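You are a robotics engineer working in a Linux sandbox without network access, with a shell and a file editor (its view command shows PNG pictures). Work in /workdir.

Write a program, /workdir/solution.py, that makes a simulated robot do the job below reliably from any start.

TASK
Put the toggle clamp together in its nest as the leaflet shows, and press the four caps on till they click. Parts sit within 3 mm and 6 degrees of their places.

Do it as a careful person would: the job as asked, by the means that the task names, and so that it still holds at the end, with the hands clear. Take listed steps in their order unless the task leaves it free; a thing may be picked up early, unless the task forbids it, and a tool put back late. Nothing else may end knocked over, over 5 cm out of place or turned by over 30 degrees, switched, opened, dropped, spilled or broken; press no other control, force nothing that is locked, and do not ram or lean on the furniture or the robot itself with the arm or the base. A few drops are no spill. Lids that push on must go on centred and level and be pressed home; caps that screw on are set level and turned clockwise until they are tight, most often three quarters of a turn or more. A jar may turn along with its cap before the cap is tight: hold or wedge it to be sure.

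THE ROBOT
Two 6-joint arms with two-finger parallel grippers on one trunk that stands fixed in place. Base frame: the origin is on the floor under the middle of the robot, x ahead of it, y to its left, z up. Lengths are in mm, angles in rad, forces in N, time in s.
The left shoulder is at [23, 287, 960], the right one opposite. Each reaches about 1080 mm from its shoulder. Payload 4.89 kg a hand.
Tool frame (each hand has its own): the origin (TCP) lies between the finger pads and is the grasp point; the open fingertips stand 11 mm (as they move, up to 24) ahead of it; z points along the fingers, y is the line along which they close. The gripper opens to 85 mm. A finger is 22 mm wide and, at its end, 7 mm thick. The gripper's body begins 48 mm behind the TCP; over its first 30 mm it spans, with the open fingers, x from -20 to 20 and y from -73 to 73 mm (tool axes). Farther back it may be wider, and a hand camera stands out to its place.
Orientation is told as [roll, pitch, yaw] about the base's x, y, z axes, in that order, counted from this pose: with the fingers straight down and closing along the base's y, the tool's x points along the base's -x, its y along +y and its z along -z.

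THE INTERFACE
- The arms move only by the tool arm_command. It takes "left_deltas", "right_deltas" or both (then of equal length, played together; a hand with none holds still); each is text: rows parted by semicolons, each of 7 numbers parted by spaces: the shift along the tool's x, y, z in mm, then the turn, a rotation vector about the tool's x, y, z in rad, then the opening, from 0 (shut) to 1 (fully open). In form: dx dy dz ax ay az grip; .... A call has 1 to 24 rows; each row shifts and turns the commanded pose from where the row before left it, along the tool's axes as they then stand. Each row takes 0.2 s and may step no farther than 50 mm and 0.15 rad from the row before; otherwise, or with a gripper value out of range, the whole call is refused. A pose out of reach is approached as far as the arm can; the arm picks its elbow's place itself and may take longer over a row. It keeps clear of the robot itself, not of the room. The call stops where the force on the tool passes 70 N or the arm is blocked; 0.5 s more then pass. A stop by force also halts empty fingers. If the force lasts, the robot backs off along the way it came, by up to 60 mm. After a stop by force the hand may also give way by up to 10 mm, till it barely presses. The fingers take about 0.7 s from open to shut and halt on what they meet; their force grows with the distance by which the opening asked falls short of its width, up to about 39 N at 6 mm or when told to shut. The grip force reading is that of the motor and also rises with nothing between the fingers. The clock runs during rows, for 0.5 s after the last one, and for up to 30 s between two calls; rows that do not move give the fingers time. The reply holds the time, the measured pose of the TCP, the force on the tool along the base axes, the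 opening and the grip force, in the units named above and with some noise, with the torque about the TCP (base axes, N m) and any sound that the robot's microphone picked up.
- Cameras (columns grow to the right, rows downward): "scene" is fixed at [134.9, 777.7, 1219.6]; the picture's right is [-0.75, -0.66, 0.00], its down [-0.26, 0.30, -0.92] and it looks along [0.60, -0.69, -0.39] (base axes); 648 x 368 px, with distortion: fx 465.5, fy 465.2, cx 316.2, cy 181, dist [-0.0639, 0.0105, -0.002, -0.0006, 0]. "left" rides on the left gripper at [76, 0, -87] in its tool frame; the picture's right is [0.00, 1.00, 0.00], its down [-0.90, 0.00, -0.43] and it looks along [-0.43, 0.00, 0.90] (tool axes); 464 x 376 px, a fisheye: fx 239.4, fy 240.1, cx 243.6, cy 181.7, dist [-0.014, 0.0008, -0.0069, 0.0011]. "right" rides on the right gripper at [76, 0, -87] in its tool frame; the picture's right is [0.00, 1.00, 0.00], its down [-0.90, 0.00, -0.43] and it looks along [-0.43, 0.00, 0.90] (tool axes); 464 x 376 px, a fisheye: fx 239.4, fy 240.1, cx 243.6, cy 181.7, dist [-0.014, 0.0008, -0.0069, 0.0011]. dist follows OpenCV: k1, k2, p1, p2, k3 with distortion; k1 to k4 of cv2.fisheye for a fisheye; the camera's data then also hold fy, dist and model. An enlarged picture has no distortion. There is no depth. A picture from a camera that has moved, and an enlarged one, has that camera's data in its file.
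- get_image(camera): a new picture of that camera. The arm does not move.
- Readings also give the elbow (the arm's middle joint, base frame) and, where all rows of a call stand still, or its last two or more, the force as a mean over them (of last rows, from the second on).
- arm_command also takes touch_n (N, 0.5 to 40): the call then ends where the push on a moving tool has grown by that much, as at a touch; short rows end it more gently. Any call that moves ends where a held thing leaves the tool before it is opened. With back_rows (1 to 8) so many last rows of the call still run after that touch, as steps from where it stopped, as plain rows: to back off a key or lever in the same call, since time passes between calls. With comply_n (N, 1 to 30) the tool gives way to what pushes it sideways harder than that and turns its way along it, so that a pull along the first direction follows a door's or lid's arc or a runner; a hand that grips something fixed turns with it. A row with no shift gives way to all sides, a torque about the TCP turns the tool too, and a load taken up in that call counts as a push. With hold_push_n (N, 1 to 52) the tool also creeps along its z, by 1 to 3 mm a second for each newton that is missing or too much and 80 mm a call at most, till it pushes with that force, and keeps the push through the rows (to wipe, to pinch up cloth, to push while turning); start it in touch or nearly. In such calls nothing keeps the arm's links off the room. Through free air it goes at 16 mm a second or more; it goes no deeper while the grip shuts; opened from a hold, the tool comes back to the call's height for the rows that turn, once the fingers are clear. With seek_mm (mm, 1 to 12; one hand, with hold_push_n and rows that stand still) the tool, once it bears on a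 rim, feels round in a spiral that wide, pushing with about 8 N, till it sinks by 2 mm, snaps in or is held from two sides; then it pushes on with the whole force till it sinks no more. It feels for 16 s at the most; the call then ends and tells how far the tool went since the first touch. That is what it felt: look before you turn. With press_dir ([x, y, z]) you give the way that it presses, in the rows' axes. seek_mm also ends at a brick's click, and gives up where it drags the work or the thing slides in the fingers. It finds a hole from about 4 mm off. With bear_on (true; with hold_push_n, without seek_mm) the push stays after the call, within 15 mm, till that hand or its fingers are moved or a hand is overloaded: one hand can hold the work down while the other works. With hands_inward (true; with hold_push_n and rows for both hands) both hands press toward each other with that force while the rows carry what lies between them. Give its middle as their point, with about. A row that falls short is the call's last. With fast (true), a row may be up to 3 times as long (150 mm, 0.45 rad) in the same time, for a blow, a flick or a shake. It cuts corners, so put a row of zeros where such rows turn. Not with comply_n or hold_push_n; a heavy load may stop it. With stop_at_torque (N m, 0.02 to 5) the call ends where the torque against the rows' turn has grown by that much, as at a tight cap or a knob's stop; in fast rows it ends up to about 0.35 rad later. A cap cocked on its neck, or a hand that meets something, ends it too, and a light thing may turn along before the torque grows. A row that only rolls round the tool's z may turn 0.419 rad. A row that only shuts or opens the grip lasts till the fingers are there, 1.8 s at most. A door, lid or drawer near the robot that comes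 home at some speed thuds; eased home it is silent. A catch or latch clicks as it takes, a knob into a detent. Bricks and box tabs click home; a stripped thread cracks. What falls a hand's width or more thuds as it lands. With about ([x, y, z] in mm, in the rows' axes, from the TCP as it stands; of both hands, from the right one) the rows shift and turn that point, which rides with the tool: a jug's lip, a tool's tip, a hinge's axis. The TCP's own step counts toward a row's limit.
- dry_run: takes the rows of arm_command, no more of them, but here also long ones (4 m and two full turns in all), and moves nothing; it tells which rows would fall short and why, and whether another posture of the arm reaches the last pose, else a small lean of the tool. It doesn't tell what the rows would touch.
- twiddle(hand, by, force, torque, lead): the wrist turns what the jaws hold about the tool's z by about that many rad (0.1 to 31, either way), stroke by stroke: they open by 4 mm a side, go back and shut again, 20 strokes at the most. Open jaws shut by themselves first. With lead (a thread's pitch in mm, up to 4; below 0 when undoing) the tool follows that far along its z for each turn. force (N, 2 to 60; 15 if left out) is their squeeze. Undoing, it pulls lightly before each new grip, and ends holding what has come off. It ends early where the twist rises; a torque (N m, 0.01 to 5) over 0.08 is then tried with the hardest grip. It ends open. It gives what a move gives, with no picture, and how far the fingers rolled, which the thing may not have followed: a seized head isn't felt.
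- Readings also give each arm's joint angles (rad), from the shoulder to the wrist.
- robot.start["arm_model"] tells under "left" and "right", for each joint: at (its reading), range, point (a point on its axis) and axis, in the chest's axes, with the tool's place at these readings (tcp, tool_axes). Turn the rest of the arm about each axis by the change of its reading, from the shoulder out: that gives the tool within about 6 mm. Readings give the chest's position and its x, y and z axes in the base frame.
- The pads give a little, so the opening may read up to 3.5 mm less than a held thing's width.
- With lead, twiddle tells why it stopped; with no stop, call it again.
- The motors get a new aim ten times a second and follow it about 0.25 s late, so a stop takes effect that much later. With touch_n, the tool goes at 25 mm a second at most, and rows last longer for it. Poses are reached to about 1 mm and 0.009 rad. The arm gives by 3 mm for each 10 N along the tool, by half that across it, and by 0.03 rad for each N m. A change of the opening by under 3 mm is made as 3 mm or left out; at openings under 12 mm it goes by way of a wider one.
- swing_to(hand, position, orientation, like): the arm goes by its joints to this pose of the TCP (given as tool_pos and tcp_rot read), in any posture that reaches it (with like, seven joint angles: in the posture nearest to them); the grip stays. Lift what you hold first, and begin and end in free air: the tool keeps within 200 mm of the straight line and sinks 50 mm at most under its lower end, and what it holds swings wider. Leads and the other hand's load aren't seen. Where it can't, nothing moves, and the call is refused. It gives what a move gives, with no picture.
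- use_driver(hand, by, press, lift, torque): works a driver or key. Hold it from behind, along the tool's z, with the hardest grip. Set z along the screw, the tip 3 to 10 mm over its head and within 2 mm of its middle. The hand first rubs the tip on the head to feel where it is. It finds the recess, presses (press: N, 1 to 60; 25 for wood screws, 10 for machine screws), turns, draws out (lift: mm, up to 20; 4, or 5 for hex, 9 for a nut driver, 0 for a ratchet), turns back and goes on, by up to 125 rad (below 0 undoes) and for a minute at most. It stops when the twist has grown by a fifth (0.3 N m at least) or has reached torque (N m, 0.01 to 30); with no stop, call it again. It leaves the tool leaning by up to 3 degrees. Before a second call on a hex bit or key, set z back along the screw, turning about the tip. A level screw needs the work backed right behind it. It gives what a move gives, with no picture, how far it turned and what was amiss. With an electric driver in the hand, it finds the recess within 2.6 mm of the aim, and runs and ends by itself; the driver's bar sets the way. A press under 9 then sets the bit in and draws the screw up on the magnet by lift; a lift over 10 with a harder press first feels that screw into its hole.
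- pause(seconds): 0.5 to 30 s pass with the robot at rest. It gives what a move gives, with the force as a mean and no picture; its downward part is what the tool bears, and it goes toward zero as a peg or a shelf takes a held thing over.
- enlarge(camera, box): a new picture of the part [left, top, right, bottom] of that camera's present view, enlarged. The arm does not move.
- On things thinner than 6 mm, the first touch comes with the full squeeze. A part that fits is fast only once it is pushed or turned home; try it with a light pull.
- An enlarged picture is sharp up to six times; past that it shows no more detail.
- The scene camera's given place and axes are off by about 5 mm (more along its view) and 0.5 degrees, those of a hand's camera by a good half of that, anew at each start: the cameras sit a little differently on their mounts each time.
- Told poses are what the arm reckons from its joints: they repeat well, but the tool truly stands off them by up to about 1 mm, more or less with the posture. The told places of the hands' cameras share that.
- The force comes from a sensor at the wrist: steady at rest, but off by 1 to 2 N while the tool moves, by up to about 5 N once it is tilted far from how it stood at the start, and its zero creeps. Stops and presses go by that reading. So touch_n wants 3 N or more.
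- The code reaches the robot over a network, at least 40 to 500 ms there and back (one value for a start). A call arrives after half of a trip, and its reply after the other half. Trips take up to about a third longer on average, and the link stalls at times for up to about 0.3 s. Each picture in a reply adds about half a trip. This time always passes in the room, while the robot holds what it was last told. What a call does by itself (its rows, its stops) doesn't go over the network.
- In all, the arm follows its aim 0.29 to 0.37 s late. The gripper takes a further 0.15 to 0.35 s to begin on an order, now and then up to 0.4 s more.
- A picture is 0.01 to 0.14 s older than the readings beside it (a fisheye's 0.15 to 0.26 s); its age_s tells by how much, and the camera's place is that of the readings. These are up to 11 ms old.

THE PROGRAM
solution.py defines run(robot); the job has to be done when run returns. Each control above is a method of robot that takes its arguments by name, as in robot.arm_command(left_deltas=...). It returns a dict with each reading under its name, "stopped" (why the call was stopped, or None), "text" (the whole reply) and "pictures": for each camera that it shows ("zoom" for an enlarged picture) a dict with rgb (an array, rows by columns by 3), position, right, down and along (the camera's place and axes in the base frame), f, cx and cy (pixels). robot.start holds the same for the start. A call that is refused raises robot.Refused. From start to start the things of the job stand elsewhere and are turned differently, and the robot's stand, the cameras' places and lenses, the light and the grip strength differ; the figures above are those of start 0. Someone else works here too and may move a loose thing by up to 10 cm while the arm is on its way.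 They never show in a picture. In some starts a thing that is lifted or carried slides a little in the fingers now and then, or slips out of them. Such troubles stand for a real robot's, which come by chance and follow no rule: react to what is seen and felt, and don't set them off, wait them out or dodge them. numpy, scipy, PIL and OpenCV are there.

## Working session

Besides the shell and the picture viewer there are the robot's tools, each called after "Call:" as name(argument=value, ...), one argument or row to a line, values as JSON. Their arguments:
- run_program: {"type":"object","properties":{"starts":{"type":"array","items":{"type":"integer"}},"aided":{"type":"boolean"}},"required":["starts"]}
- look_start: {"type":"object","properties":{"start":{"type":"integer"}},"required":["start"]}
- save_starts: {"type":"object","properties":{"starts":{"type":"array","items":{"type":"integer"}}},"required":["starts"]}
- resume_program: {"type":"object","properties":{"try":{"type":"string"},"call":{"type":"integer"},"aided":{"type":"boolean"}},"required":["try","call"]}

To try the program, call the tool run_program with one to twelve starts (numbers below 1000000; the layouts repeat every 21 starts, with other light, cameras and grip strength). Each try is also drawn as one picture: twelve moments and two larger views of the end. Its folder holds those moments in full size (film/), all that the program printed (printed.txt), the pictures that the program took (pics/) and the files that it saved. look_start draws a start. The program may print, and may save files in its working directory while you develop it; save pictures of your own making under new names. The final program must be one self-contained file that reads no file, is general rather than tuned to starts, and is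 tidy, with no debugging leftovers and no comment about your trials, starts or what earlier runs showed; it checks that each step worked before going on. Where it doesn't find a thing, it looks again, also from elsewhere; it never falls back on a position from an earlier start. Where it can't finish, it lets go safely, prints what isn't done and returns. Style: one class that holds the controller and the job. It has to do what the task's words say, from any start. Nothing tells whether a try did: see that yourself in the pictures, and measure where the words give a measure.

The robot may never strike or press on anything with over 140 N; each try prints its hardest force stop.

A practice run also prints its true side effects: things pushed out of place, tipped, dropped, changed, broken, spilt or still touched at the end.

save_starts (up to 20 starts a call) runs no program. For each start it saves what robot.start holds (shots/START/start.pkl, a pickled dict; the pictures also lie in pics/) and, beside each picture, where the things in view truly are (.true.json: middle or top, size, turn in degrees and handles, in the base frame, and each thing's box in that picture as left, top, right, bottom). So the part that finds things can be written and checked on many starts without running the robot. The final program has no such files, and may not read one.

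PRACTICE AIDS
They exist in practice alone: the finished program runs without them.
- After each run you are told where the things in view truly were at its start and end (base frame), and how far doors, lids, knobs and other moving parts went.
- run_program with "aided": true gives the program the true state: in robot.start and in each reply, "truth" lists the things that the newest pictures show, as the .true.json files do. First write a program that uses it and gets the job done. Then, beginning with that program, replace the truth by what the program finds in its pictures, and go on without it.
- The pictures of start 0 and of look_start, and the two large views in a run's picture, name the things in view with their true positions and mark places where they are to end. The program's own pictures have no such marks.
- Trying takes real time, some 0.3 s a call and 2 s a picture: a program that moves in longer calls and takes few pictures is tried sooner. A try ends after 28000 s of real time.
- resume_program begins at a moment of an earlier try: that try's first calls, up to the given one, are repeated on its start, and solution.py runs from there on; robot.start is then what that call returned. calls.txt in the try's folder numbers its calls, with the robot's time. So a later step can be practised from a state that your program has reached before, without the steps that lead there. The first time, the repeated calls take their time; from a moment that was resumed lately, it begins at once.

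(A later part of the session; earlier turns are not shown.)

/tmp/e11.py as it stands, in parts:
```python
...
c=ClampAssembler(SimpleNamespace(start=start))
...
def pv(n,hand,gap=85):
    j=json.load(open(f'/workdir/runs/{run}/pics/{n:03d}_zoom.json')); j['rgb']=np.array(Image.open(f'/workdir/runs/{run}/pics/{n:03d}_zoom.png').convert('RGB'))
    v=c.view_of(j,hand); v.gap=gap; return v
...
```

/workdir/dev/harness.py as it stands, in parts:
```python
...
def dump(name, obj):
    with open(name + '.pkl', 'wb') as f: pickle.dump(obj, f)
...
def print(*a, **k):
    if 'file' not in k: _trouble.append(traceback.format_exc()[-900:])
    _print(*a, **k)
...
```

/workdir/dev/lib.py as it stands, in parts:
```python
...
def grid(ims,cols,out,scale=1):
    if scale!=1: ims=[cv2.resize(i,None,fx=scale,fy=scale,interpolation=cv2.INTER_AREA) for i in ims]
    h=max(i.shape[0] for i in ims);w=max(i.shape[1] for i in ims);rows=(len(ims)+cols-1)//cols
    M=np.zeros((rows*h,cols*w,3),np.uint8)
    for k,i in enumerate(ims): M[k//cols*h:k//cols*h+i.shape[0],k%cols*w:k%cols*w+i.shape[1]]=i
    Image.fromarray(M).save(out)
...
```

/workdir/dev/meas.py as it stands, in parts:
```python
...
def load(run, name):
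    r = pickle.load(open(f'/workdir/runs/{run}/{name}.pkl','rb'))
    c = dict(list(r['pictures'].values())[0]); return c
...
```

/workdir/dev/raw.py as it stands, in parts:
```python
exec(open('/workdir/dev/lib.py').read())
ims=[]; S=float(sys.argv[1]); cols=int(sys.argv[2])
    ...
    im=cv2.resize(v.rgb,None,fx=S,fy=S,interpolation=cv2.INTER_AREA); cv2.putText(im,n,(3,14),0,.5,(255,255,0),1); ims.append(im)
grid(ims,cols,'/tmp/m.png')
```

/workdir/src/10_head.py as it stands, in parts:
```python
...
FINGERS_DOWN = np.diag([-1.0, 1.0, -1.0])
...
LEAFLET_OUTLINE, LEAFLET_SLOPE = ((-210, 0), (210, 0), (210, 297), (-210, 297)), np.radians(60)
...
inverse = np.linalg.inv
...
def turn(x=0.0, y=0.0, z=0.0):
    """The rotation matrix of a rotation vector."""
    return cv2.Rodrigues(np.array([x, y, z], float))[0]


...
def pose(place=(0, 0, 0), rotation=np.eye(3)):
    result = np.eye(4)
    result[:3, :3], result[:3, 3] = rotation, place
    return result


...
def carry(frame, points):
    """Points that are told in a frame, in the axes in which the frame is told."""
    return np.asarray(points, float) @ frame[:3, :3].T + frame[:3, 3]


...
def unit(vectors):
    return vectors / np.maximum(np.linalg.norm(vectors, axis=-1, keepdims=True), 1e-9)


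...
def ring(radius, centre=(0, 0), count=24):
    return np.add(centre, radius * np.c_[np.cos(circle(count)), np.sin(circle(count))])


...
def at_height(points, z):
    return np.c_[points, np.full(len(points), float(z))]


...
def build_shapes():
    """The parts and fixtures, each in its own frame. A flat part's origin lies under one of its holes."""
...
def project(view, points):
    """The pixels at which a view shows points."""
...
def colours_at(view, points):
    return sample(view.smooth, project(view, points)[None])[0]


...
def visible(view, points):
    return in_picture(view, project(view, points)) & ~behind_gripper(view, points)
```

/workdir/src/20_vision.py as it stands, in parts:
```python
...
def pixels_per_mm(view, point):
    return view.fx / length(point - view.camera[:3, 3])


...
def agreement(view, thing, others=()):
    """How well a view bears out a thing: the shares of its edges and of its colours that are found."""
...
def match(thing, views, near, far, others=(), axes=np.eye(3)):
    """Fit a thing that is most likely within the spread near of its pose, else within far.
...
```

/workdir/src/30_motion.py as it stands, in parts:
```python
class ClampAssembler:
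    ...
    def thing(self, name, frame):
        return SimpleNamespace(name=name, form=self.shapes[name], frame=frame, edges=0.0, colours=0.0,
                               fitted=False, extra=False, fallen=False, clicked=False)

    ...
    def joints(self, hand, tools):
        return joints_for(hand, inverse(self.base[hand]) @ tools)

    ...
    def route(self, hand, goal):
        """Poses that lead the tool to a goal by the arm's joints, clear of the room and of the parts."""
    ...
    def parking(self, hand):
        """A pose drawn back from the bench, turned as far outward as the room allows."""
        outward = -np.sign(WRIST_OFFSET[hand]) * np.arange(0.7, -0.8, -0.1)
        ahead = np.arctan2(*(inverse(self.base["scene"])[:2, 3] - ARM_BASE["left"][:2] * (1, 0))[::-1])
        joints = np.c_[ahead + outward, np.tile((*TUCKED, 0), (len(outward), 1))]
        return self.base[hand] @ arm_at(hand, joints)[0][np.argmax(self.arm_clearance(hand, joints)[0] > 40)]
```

```bash
cd /workdir && cat > /tmp/st.py <<'E'
import glob,re,numpy as np,collections
num=r'-?\d+\.?\d*'
rows=collections.defaultdict(list)
for f in sorted(glob.glob('/workdir/runs/01[2-9]_*/log.txt')):
    name=None;hold=None
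    for l in open(f):
        l=l.split('] ',1)[-1]
        if l.startswith('MOVE'): name=re.match(r'MOVE (.*?) (left|right)',l).group(1); tilts=l.split('tilts')[-1].strip()
        if l.startswith(('in hand','HOLD')): hold=[float(x) for x in re.findall(num,l)]
        if l.startswith(('inserted','INSERT')):
            rows[name].append((l.startswith('inserted'),[float(x) for x in re.findall(num,l)][:3],hold,tilts,f.split('/')[-2]))
for n,r in rows.items():
    z=np.array([a[1][2] for a in r if a[0]])
    print(n,len(r),'failed',sum(not a[0] for a in r),'z pct',np.percentile(z,[0,5,50,95,100]).round(1),'hold moved>1.5:',sum(np.linalg.norm(a[2][:3])>1.5 for a in r))
    for a in r:
        if not a[0] or np.linalg.norm(a[2][:3])>1.5 and n in('cap','bush','pin'): print('     ',a)
print([l.split('arm shift')[1].strip() for f in sorted(glob.glob('/workdir/runs/01[4-9]_*/log.txt')) for l in open(f) if 'arm shift' in l])
E
python /tmp/st.py | cut -c1-900
```

```text
pin 243 failed 4 z pct [-2.7  0.2  1.1  2.2  2.8] hold moved>1.5: 6
      (True, [-0.9, 1.1, -0.5], [-0.8, -0.5, 1.5, -0.5, 0.5, 0.3, 0.86], '[0, 0]', '013_start78')
      (True, [-1.3, 4.2, -0.9], [-4.0, -0.5, 2.8, 1.1, -4.8, 1.7, 0.96], '[0, 0]', '013_start80')
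      (False, [-0.9, -1.7, 5.2], [-3.9, -0.7, 3.0, 0.9, -5.1, 1.7, 0.99], '[0, 0]', '013_start80')
      (False, [-2.3, 2.0, 4.9], [0.1, 0.2, 0.0, 0.1, -0.0, -0.1, 0.97], '[0, 0]', '013_start80')
      (True, [-0.2, -0.2, 2.4], [5.1, 1.0, 3.6, -0.6, 3.1, -0.1, 0.84], '[32, 8]', '015_start104')
      (False, [-2.0, 0.7, 14.6], [-0.4, 0.5, -0.3, 0.1, -0.0, -0.1, 0.95], '[13, 8]', '016_start107')
      (False, [-0.8, 1.9, 14.2], [-0.5, 0.2, 0.8, -0.0, -2.6, -0.0, 0.98], '[13, 8]', '016_start107')
      (True, [-0.1, 0.2, 0.3], [0.6, 0.0, 2.5, -0.0, -0.2, 0.0, 0.99], '[22, 23]', '016_start113')
      (True, [-0.0, 0.3, 0.9], [-2.3, 0.4, 2.0, -0.2, -0.6, -0.0, 1.0], '[16, 0]', '017_start123')
lower cheek 56 failed 0 z pct [-1.9 -1.   0.4  1.7  2.4] hold moved>1.5: 7
link 105 failed 2 z pct [-1.4 -0.3  0.7  1.8  2.9] hold moved>1.5: 1
      (False, [-0.6, -2.3, 4.5], [-0.1, 0.6, -0.1, 0.1, 0.2, 0.0, 0.96], '[1, 0]', '014_start104')
      (False, [-0.4, 0.9, 13.4], [0.3, 0.4, 0.3, -0.3, 2.0, 0.0, 0.99], '[5, 5]', '017_start123')
bush 109 failed 0 z pct [-2.1 -1.1  0.   0.8  1.1] hold moved>1.5: 0
handle 63 failed 5 z pct [-6.6 -1.2  0.2  2.2  3.1] hold moved>1.5: 3
      (False, [-2.2, 1.4, 12.8], [-0.1, 0.7, -0.1, 0.1, 0.1, 0.1, 0.98], '[1, 0]', '013_start75')
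      (False, [2.6, 2.0, 10.8], [-0.3, -0.8, -0.2, -0.1, -0.0, 0.2, 0.99], '[1, 0]', '014_start104')
      (False, [-1.4, -0.7, 8.7], [0.4, 0.2, 0.3, -0.1, -0.9, 0.5, 0.98], '[1, 0]', '014_start104')
      (False, [0.7, 0.9, 5.3], [0.0, -0.1, -0.0, -0.9, 0.4, -0.6, 0.98], '[43, 40]', '014_start104')
      (False, [1.5, -3.2, 5.6], [0.9, -0.1, 0.6, -1.2, 0.6, -0.2, 0.99], '[43, 40]', '014_start104')
arm 54 failed 2 z pct [-0.2 -0.1  0.3  2.   3.5] hold moved>1.5: 3
      (False, [1.6, -1.2, 3.6], [-0.2, 0.1, -0.3, 0.0, -0.6, -0.1, 0.95], '[13, 0]', '014_start104')
      (False, [3.2, -1.5, 4.1], [-0.2, -0.0, -0.1, -0.0, 2.4, -0.0, 0.89], '[13, 0]', '014_start104')
upper cheek 42 failed 0 z pct [-3.6 -1.6  0.4  1.7  2.5] hold moved>1.5: 8
cap 254 failed 88 z pct [-0.4  1.2  2.1  3.   3.4] hold moved>1.5: 3
      (False, [1.4, -1.5, 10.2], [0.1, 0.6, 0.1, 0.0, -0.0, -0.0, 0.96], '[0, 0]', '014_start102')
      (False, [1.0, 2.1, 10.4], [-0.3, -0.3, -0.2, -0.0, -0.1, 0.0, 0.99], '[0, 0]', '014_start102')
      (False, [1.5, 3.8, 11.0], [0.1, 0.0, 0.1, 0.0, -0.0, -0.0, 0.92], '[0, 0]', '014_start102')
      (False, [2.6, 0.8, 11.1], [0.0, 0.3, 0.0, 0.0, -0.0, -0.0, 0.92], '[0, 0]', '014_start102')
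      (False, [0.5, -2.3, 10.5], [0.3, 0.5, 0.3, -0.0, -0.0, 0.0, 0.98], '[0, 0]', '014_start102')
      (False, [1.2, -1.3, 10.6], [-0.1, -0.0, -0.0, -0.0, -0.0, 0.0, 1.0], '[0, 0]', '014_start102')
      (False, [1.6, 2.7, 9.8], [-0.1, 0.4, -0.1, 0.0, -0.0, -0.0, 1.0], '[0, 0]', '014_start102')
      (False, [2.4, 1.6, 10.1], [-0.0, 0.1, -0.0, 0.0, -0.0, -0.0, 0.97], '[0, 0]', '014_start102')
      (False, [0.1, 2.7, 10.4], [-0.1, -0.0, -0.0, 0.0, -0.0, -0.0, 0.92], '[0, 0]', '014_start102')
      (False, [1.1, 1.5, 10.8], [-0.3, 0.1, -0.2, 0.0, -0.0, -0.0, 0.92], '[0, 0]', '014_start102')
      (False, [1.9, -0.3, 10.5], [-0.1, 0.3, -0.1, 0.0, -0.0, -0.0, 0.97], '[0, 0]', '014_start102')
      (False, [1.6, -2.1, 10.3], [0.3, 0.1, 0.2, 0.0, -0.0, -0.0, 1.0], '[0, 0]', '014_start102')
      (False, [1.2, -1.2, 10.9], [-0.4, 0.0, -0.3, -0.0, -0.0, 0.0, 0.95], '[0, 0]', '014_start102')
      (False, [1.8, 1.0, 11.0], [-0.1, 0.2, -0.1, -0.0, -0.0, 0.0, 0.97], '[0, 0]', '014_start102')
      (False, [0.6, -1.3, 10.6], [-0.4, 0.2, -0.3, -0.0, -0.0, 0.0, 0.97], '[0, 0]', '014_start102')
      (False, [1.2, -1.9, 10.6], [-0.0, 0.1, -0.0, 0.0, -0.0, -0.0, 0.94], '[0, 0]', '014_start102')
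      (False, [2.2, 0.8, 10.1], [-1.0, 0.2, 0.4, 0.3, 4.1, -0.0, 0.96], '[0, 0]', '014_start102')
      (False, [1.3, -1.8, 9.8], [0.2, 0.1, 0.2, 0.0, -0.0, -0.0, 1.0], '[0, 0]', '014_start102')
      (False, [1.7, -1.1, 10.5], [0.5, 0.6, 0.4, 0.0, -0.0, -0.0, 0.97], '[0, 0]', '014_start102')
      (False, [1.4, 2.8, 10.4], [-0.2, 0.1, -0.1, 0.0, -0.0, -0.0, 0.97], '[0, 0]', '014_start102')
      (False, [1.3, 3.0, 10.8], [-0.1, -0.0, -0.1, 0.0, -0.0, -0.0, 0.99], '[1, 0]', '014_start102')
      (False, [1.4, -1.5, 10.9], [-0.1, 0.4, -0.1, 0.0, -0.0, -0.0, 1.0], '[1, 0]', '014_start102')
      (False, [0.3, -1.3, 11.4], [-0.2, 0.6, -0.1, -0.0, -0.1, 0.0, 1.0], '[30, 30]', '014_start102')
      (False, [0.4, -1.0, 11.4], [-0.2, -0.2, -0.1, 0.0, -0.1, -0.0, 1.0], '[30, 30]', '014_start102')
      (False, [2.9, 1.5, 10.6], [0.2, 0.6, 0.1, 0.0, -0.1, -0.0, 0.97], '[37, 38]', '014_start102')
      (False, [0.9, -2.1, 10.8], [-0.2, -0.1, -0.1, 0.0, -0.1, -0.0, 1.0], '[37, 38]', '014_start102')
      (False, [2.0, 0.5, 11.3], [-0.3, 0.0, -0.2, 0.0, -0.1, -0.0, 0.93], '[38, 38]', '014_start102')
      (False, [1.2, -1.2, 11.5], [0.2, 0.3, 0.1, 0.0, -0.1, -0.0, 0.92], '[38, 38]', '014_start102')
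      (False, [0.6, -1.2, 11.6], [-0.6, -0.1, -0.4, 0.0, -0.0, -0.0, 1.0], '[30, 30]', '014_start102')
      (False, [1.8, 0.4, 11.5], [0.2, -0.1, 0.1, -0.0, -0.0, 0.0, 1.0], '[30, 30]', '014_start102')
      (False, [1.5, -1.8, 11.4], [0.1, 0.0, 0.1, 0.0, -0.0, -0.0, 0.96], '[1, 0]', '014_start102')
      (False, [0.4, -0.8, 11.0], [0.4, 0.3, 0.3, -0.0, 0.0, 0.0, 0.96], '[1, 0]', '014_start102')
      (False, [0.0, -2.2, 11.3], [-0.4, 0.5, -0.3, -0.0, -0.0, 0.0, 1.0], '[37, 38]', '014_start102')
      (False, [0.6, -2.0, 11.3], [0.1, -0.1, 0.1, 0.0, -0.0, -0.0, 1.0], '[37, 38]', '014_start102')
      (False, [1.9, -0.2, 10.6], [0.0, -0.4, 0.0, 0.0, 0.0, 0.0, 1.0], '[30, 30]', '014_start102')
      (False, [0.1, -1.0, 10.2], [0.2, -0.2, 0.1, 0.0, 0.0, 0.0, 0.99], '[30, 30]', '014_start102')
      (False, [1.4, -1.0, 10.0], [0.5, 0.3, 0.3, 0.0, -0.0, 0.0, 1.0], '[38, 38]', '014_start102')
      (False, [1.6, 1.5, 10.0], [0.0, 0.2, -0.0, 0.0, 0.0, 0.0, 1.0], '[38, 38]', '014_start102')
      (False, [0.9, -1.6, 10.4], [0.0, 0.2, 0.0, 0.0, -0.0, 0.0, 1.0], '[37, 38]', '014_start102')
      (False, [-0.2, 3.1, 10.1], [-0.1, -0.1, -0.1, -0.0, 0.0, -0.0, 1.0], '[37, 38]', '014_start102')
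      (False, [0.5, -1.2, 10.0], [0.6, -0.3, 0.4, -0.0, -0.0, -0.0, 1.0], '[37, 38]', '014_start102')
      (False, [0.6, -1.4, 10.0], [0.2, 0.1, 0.2, 0.0, -0.0, 0.0, 1.0], '[37, 38]', '014_start102')
      (False, [0.3, -1.1, 10.0], [0.5, 0.3, 0.4, 0.0, -0.0, 0.0, 1.0], '[37, 38]', '014_start102')
      (False, [2.0, 0.3, 9.8], [0.2, -0.1, 0.1, -0.0, -0.0, -0.0, 1.0], '[37, 38]', '014_start102')
      (False, [2.3, 1.3, 10.3], [-0.3, 0.1, 0.3, 0.1, 4.1, -0.0, 1.0], '[0, 0]', '014_start102')
      (False, [1.6, -2.1, 10.7], [-0.1, 0.1, -0.1, 0.0, 0.0, -0.0, 1.0], '[0, 0]', '014_start102')
      (False, [0.1, 1.7, 10.6], [0.3, 0.7, 0.3, 0.0, -0.0, -0.0, 1.0], '[0, 0]', '014_start102')
      (False, [1.6, -2.6, 10.8], [-0.4, -0.1, -0.3, 0.0, 0.0, -0.0, 0.99], '[0, 0]', '014_start102')
      (False, [0.7, -1.5, 10.5], [0.1, -0.0, 0.0, -0.0, -0.0, -0.0, 1.0], '[38, 38]', '014_start102')
      (False, [2.5, -0.1, 10.6], [0.2, 0.0, 0.1, 0.0, -0.0, -0.0, 1.0], '[38, 38]', '014_start102')
      (False, [1.0, -1.8, 10.2], [-0.5, -0.1, 0.6, 0.1, 4.4, -0.0, 0.97], '[1, 0]', '014_start102')
      (False, [2.2, 1.4, 9.6], [0.4, 0.4, 0.3, 0.0, -0.0, -0.0, 0.99], '[1, 0]', '014_start102')
      (False, [2.9, 1.2, 10.9], [-0.9, 0.4, -0.6, -0.1, -0.1, 0.1, 1.0], '[38, 38]', '014_start102')
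      (False, [1.0, 0.3, 11.0], [-0.1, 0.2, -0.1, -0.1, -0.0, 0.1, 1.0], '[38, 38]', '014_start102')
      (False, [2.5, 0.6, 10.9], [-0.4, 0.2, -0.3, -0.0, -0.0, 0.0, 0.92], '[1, 0]', '014_start102')
      (False, [3.0, 1.1, 10.8], [0.0, 0.1, 0.0, -0.0, 0.0, 0.0, 0.88], '[1, 0]', '014_start102')
      (False, [3.0, 0.8, 11.1], [0.3, 0.3, 0.2, 0.0, 0.0, -0.0, 0.94], '[1, 0]', '014_start102')
      (False, [-0.5, 2.9, 11.2], [-0.2, -0.1, -0.2, -0.0, 0.0, 0.0, 0.88], '[1, 0]', '014_start102')
      (False, [2.5, 0.8, 10.8], [0.1, 0.1, 0.1, -0.0, -0.1, 0.0, 0.97], '[46, 45]', '014_start102')
      (False, [0.6, -1.5, 10.8], [0.0, 0.3, 0.0, 0.0, -0.0, -0.0, 1.0], '[46, 45]', '014_start102')
      (False, [1.4, -0.5, 10.6], [-0.7, 0.2, 0.1, -0.0, 5.8, -0.0, 0.93], '[1, 0]', '014_start102')
      (False, [0.9, -1.1, 10.7], [0.1, -0.0, 0.1, 0.0, -0.0, -0.0, 0.98], '[1, 0]', '014_start102')
      (False, [2.6, 0.8, 11.3], [-0.2, -0.2, -0.1, 0.0, -0.0, -0.1, 0.94], '[45, 45]', '014_start102')
      (False, [1.7, -1.4, 12.8], [-0.6, 0.2, -1.8, 0.4, 1.7, 0.3, 0.93], '[45, 45]', '014_start102')
      (False, [0.2, -2.3, 11.3], [-0.2, 0.5, -0.1, 0.0, -0.0, -0.0, 0.97], '[45, 45]', '014_start102')
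      (False, [2.3, 1.2, 11.1], [0.0, 0.0, 0.0, 0.0, -0.0, -0.0, 0.88], '[45, 45]', '014_start102')
      (False, [0.6, -2.2, 10.9], [0.4, -0.0, 0.3, 0.0, -0.0, 0.0, 0.98], '[53, 52]', '014_start102')
      (False, [2.5, 1.2, 10.9], [0.0, 0.0, 0.0, -0.0, -0.0, -0.0, 0.98], '[53, 52]', '014_start102')
      (False, [1.3, -2.1, 10.1], [-0.4, 0.1, -0.3, 0.0, -0.0, 0.0, 0.97], '[52, 52]', '014_start102')
      (False, [2.3, -2.4, 9.8], [-0.7, 0.1, -0.6, -0.0, -0.0, -0.0, 1.0], '[52, 52]', '014_start102')
      (False, [2.4, -1.7, 10.6], [0.0, 0.4, 0.0, 0.0, 0.0, -0.0, 0.97], '[1, 0]', '014_start102')
      (False, [1.3, -1.9, 10.4], [0.0, -0.2, 0.0, 0.0, 0.0, -0.0, 1.0], '[1, 0]', '014_start102')
      (False, [2.4, 0.4, 10.8], [-0.7, 0.1, -0.5, -0.1, -0.0, 0.1, 0.94], '[46, 45]', '014_start102')
      (False, [2.2, -1.8, 10.8], [0.0, 0.3, 0.0, -0.0, -0.0, 0.0, 0.92], '[46, 45]', '014_start102')
      (False, [-1.6, 1.1, 9.6], [0.6, 0.5, 0.4, 0.0, 0.0, -0.0, 0.96], '[14, 15]', '014_start102')
      (False, [2.1, 1.3, 9.9], [-0.2, 0.1, -0.1, -0.0, -0.0, 0.0, 0.97], '[14, 15]', '014_start102')
      (False, [2.2, -1.5, 9.8], [0.2, 0.4, 0.1, -0.0, -0.0, -0.0, 1.0], '[53, 52]', '014_start102')
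      (False, [2.7, 1.4, 9.7], [0.6, 0.6, 0.4, -0.0, 0.0, 0.0, 1.0], '[53, 52]', '014_start102')
      (False, [0.6, -1.7, 9.6], [-0.4, -0.0, -0.4, 0.0, -0.0, 0.0, 0.97], '[52, 52]', '014_start102')
      (False, [1.1, -1.8, 9.2], [-0.2, 0.0, -0.2, 0.0, -0.0, 0.0, 0.91], '[52, 52]', '014_start102')
      (False, [0.8, -0.9, 10.5], [-0.1, 0.4, -0.0, 0.0, 0.0, -0.0, 1.0], '[2, 0]', '014_start102')
      (False, [3.0, 1.7, 10.0], [0.2, -0.0, 0.2, 0.0, 0.0, -0.0, 0.99], '[2, 0]', '014_start102')
      (False, [0.8, 3.5, 9.4], [0.2, -0.2, 0.2, -0.0, -0.0, -0.0, 1.0], '[36, 38]', '014_start102')
      (False, [0.8, -1.7, 9.9], [-0.1, 0.4, -0.1, 0.0, 0.0, 0.0, 1.0], '[36, 38]', '014_start102')
      (False, [1.3, -2.2, 10.5], [-0.2, 0.0, -0.1, 0.0, 0.0, -0.0, 0.91], '[2, 0]', '014_start102')
      (False, [1.6, -1.0, 10.2], [0.5, -0.0, 0.4, 0.0, 0.0, -0.0, 0.92], '[2, 0]', '014_start102')
      (False, [0.7, 2.0, 10.2], [-0.3, -0.1, -0.3, -0.0, 0.0, -0.0, 1.0], '[36, 38]', '014_start102')
      (False, [0.5, 3.0, 10.3], [0.5, 0.0, 0.4, 0.0, -0.0, 0.0, 1.0], '[36, 38]', '014_start102')
      (True, [0.4, -0.7, 3.3], [-1.4, 0.3, 3.5, -0.2, -13.3, 0.3, 0.86], '[6, 0]', '014_start104')
      (True, [-0.3, 2.1, 2.8], [0.7, 0.2, -1.7, -0.1, -5.3, -0.5, 0.86], '[23, 68]', '014_start84')
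spindle 44 failed 3 z pct [-0.4  0.1  0.6  2.4  3.5] hold moved>1.5: 3
      (False, [0.3, -2.6, 12.3], [-0.4, 0.3, -0.3, -0.0, -0.3, 0.0, 0.93], '[2, 0]', '013_start82')
      (False, [-0.2, -1.7, 8.7], [-0.1, 0.1, -0.1, -0.1, -0.3, 0.3, 0.85], '[13, 15]', '014_start104')
      (False, [-0.0, -2.0, 3.6], [-0.3, 0.3, -0.3, -0.1, 0.1, 0.2, 0.84], '[1, 8]', '014_start104')
['[0.03 1.23 0.  ]', '[ 0.12  2.63 -0.01]', '[-0.23  0.83 -0.01]', '[-0.12  0.21 -0.  ]', '[-0.08 -0.66 -0.01]', '[-0.34 -0.94 -0.  ]', '[-0.18 -0.67 -0.  ]', '[-0.46  0.56 -0.01]', '[-0.16 -2.07 -0.01]', '[-0.39 -0.08 -0.01]', '[-0.15  0.61 -0.01]', '[-0.26  0.55 -0.  ]', '[-0.12  0.65 -0.  ]', '[-0.03  0.43 -0.  ]', '[ 0.11 -0.37 -0.01]', '[-0.25  2.87 -0.  ]', '[-0.18  2.76 -0.  ]', '[-0.14 -0.57 -0.01]', '[-0.29  2.13 -0.01]', '[-0.24  1.69 -0.01]', '[-0.47  1.54 -0.01]', '[ 0.13 -0.89 -0.01]', '[-0.21  0.12 -0.01]', '[-0.46  0.67 -0.01]', '[ 0.17  0.41 -0.01]', '[-0.31 -0.69 -0.01]', '[-0.19  0.22 -0.  ]', '[ 0.11 -0.67 -0.01]', '[-0.17  1.88 -0.01]', '[ 0.11 -0.5   0.01]', '[ 0.01  0.24 -0.01]', '[ 0.2   0.45 -0.  ]', '[-0.3  -0.96 -0.01]', '[ 0.14  0.19 -0.01]', '[-0.16 -0.01 -0.01]']
```

```bash
cd /workdir && export OMP_NUM_THREADS=1 OPENBLAS_NUM_THREADS=1 && cat > /tmp/e12.py <<'E'
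exec(open('/workdir/dev/lib.py').read())
sh=build_shapes(); rows=[]; crops=[]
def measures(v,frame,z):
    col=lambda r:colours_at(v,carry(frame,at_height(ring(r),z))).mean(1)
    return [np.median((col(3.6)+10)/(col(5.6)+10))]+[np.median((col(a)+4)/(col(b)+4)) for a,b in ((2.5,6),(3,6),(2.5,5.6),(2,5.6))]
for r in sorted(glob.glob('/workdir/runs/01[3-9]_*')):
    fs=sorted(glob.glob(r+'/v*.pkl')); prev=None; n=0
    for f in fs[12:]:
        d=pickle.load(open(f,'rb'))
        if prev is not None:
            v=None
            for t in d['state']['things']:
                if t['name']=='cap' and not t['fitted'] and n<40:
                    if v is None: v=SimpleNamespace(**prev[1]['view']); v.smooth=None
                    for z,o in ((0,-1),(12.8,1)):
                        rim=carry(t['frame'],at_height(ring(6),z)); cs=o*unit(v.camera[:3,3]-rim[0])@t['frame'][:3,2]
                        if cs>.4 and pixels_per_mm(v,rim[0])>1 and visible(v,rim).all():
                            if v.smooth is None: v.smooth=cv2.GaussianBlur(np.float32(v.rgb),(0,0),.7)
                            u=SimpleNamespace(form=sh['cap'],frame=t['frame'])
                            e=agreement(v,u)
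                            if e[0]>.7:
                                n+=1; p=project(v,rim).mean(0); s=pixels_per_mm(v,rim[0])
                                crop=cv2.warpAffine(v.rgb,np.float32([[3/s,0,40-p[0]*3/s],[0,3/s,40-p[1]*3/s]]),(80,80))
                                rows.append((o,t['frame'][2,2],cs,s,*measures(v,t['frame'],z))); crops.append((prev[0][14:],crop))
        prev=(f,d)
pickle.dump((rows,crops),open('/tmp/capstat.pkl','wb'))
R=np.array(rows)
for nm,m in (('closed standing',(R[:,0]>0)&(R[:,1]>.9)),('closed lying',(R[:,0]>0)&(R[:,1]<.9)),('hole',R[:,0]<0)):
    print(nm,m.sum()); print(np.percentile(R[m,4:],[0,1,5,50,95,100],axis=0).round(2))
pick=list(np.flatnonzero(R[:,0]<0)[:30])+list(np.flatnonzero(R[:,0]>0)[np.argsort(R[R[:,0]>0,5])[:30]])
ims=[]
for k in pick:
    im=np.uint8(255*(cv2.resize(crops[k][1],None,fx=1.6,fy=1.6)/255.)**.6); cv2.putText(im,'%s %.2f %.2f'%('HC'[int(R[k,0]>0)],R[k,4],R[k,5]),(1,12),0,.42,(255,255,0),1); ims.append(im)
grid(ims,10,'/tmp/m.png')
E
time python /tmp/e12.py
```

```text
closed standing 1096
[[0.35 0.44 0.39 0.43 0.49]
 [0.68 0.77 0.75 0.77 0.79]
 [0.94 0.88 0.89 0.91 0.91]
 [1.07 1.13 1.11 1.11 1.12]
 [1.18 1.39 1.32 1.34 1.39]
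 [1.29 1.61 1.5  1.55 1.66]]
closed lying 8
[[0.71 0.58 0.58 0.64 0.64]
 [0.72 0.58 0.58 0.64 0.64]
 [0.72 0.59 0.58 0.65 0.66]
 [0.84 0.68 0.71 0.75 0.75]
 [0.99 0.96 0.96 1.   1.01]
 [0.99 0.96 0.97 1.02 1.02]]
hole 34
[[0.38 0.29 0.33 0.29 0.29]
 [0.41 0.29 0.33 0.31 0.29]
 [0.49 0.32 0.34 0.34 0.32]
 [0.69 0.58 0.58 0.58 0.57]
 [0.84 0.75 0.76 0.76 0.79]
 [1.17 1.35 1.28 1.31 1.36]]
real	0m15.863s
user	0m11.309s
sys	0m2.604s
```

View /tmp/m.png

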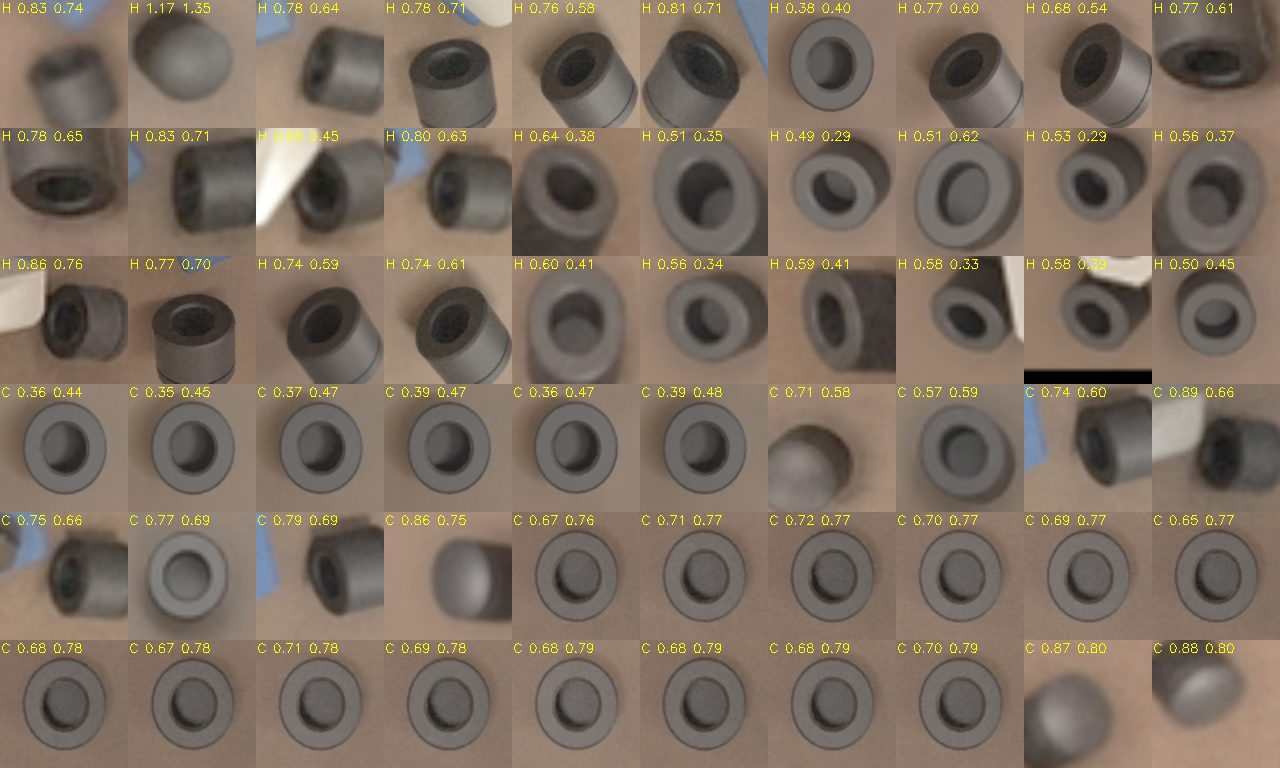

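```bash
cd /workdir && export OMP_NUM_THREADS=1 OPENBLAS_NUM_THREADS=1 && cat > /tmp/e13.py <<'E'
exec(open('/tmp/e11.py').read().split('ns=sorted')[0])
c.bench=np.array([(-590,-220),(610,480)],float); c.leaflet=c.thing('leaflet',c.base['left']@pose((1054-74,7,740),turn(z=-np.pi/2))@pose(rotation=turn(x=LEAFLET_SLOPE)))
v=pv(747,'left'); T=inverse(c.base['left'])@v.tool
print(T.round(2)); c.readings=dict(c.readings); c.readings['left_tool_pos']=T[:3,3]; c.readings['left_tcp_rot']=Rotation.from_matrix(T[:3,:3]@FINGERS_DOWN).as_euler('xyz'); c.gap['left']=14
P=c.parking('left'); print(inverse(c.base['left'])@P)
r=np.array(c.route('left',P)); print(len(r)); J=c.joints('left',r)[0]
for t,j in zip(inverse(c.base['left'])@r,J): print(t[:3,3].round(),j)
E
python /tmp/e13.py; tail -3 runs/021_start147/calls.txt; tail -3 runs/021_start148/calls.txt; grep -h "fell short\|falls short\|short" runs/01[6-9]*/log.txt | cut -c1-330 | head
```

```text
[[  -0.99    0.      0.14  816.22]
 [   0.      1.      0.   -110.54]
 [  -0.14    0.     -0.99  878.03]
 [   0.      0.      0.      1.  ]]
[[  -0.75   -0.66    0.    451.06]
 [  -0.66    0.75    0.    588.77]
 [   0.      0.     -1.   1084.02]
 [   0.      0.      0.      1.  ]]
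23
[829. -75. 895.] [-0.44  1.14  0.46  0.12  0.06  0.46]
[840. -39. 912.] [-0.4   1.09  0.52  0.12  0.06  0.45]
[848.  -2. 928.] [-0.36  1.05  0.57  0.11  0.06  0.43]
[854.  36. 944.] [-0.31  1.    0.62  0.11  0.06  0.41]
[857.  74. 960.] [-0.27  0.95  0.68  0.1   0.06  0.39]
[858. 113. 975.] [-0.23  0.89  0.73  0.1   0.05  0.38]
[856. 151. 990.] [-0.18  0.84  0.79  0.09  0.05  0.36]
[ 851.  190. 1004.] [-0.13  0.79  0.84  0.09  0.05  0.34]
[ 843.  228. 1018.] [-0.09  0.74  0.9   0.09  0.05  0.32]
[ 832.  266. 1031.] [-0.04  0.68  0.96  0.08  0.04  0.3 ]
[ 818.  303. 1043.] [0.01 0.62 1.02 0.08 0.04 0.28]
[ 802.  339. 1055.] [0.06 0.57 1.08 0.07 0.04 0.26]
[ 782.  374. 1065.] [0.11 0.51 1.14 0.06 0.03 0.24]
[ 760.  408. 1075.] [0.16 0.45 1.21 0.06 0.03 0.22]
[ 735.  439. 1083.] [0.22 0.38 1.27 0.05 0.03 0.2 ]
[ 707.  469. 1090.] [0.27 0.32 1.34 0.05 0.03 0.18]
[ 676.  496. 1096.] [0.33 0.25 1.41 0.04 0.02 0.16]
[ 643.  520. 1099.] [0.39 0.19 1.49 0.04 0.02 0.13]
[ 607.  542. 1101.] [0.45 0.11 1.56 0.03 0.02 0.11]
[ 570.  560. 1101.] [0.52 0.04 1.64 0.02 0.01 0.08]
[ 531.  573. 1098.] [ 0.58 -0.04  1.73  0.01  0.01  0.06]
[ 491.  583. 1093.] [ 0.65 -0.12  1.81  0.01  0.    0.03]
[ 451.  589. 1084.] [ 0.73 -0.2   1.9  -0.   -0.   -0.  ]
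686 1719.9 s arm_command
687 1720.0 s enlarge
688 1723.5 s arm_command
456 1019.2 s enlarge
457 1026.5 s arm_command
458 1027.6 s arm_command
[321 1299] TROUBLE [' 1435, in look_for\n    self.find_lost()\n    ~~~~~~~~~~~~~~^^\n  File "solution.py", line 1404, in find_lost\n    self.review([self.overlook(place)])\n                 ~~~~~~~~~~~~~^^^^^^^\n  File "solution.py", line 1324, in overlook\n    return self.go_and_look(self.best_hand(point, 380, **wishes), point,
[580 2697]    REPLY {} | left hand out of reach, approached as far as the arm can: row 6 (row 6: the arm would meet the other arm; short by 7.0 mm and 0.0 rad)
[687 3062]    REPLY {} | left hand out of reach, approached as far as the arm can: row 6 (row 6: the arm would meet the other arm; short by 7.0 mm and 0.0 rad)
[687 3062] TROUBLE ['                                     ~~~~~~~~~~~^^^^^^^\n  File "solution.py", line 2007, in outer\n    r = inner(self, *a, **k)\n  File "solution.py", line 1376, in survey\n    views = [self.overlook(tile, sight) for tile in self.tiles()]\n             ~~~~~~~~~~~~~^^^^^^^^^^^^^\n  File "solution.py", line 
```

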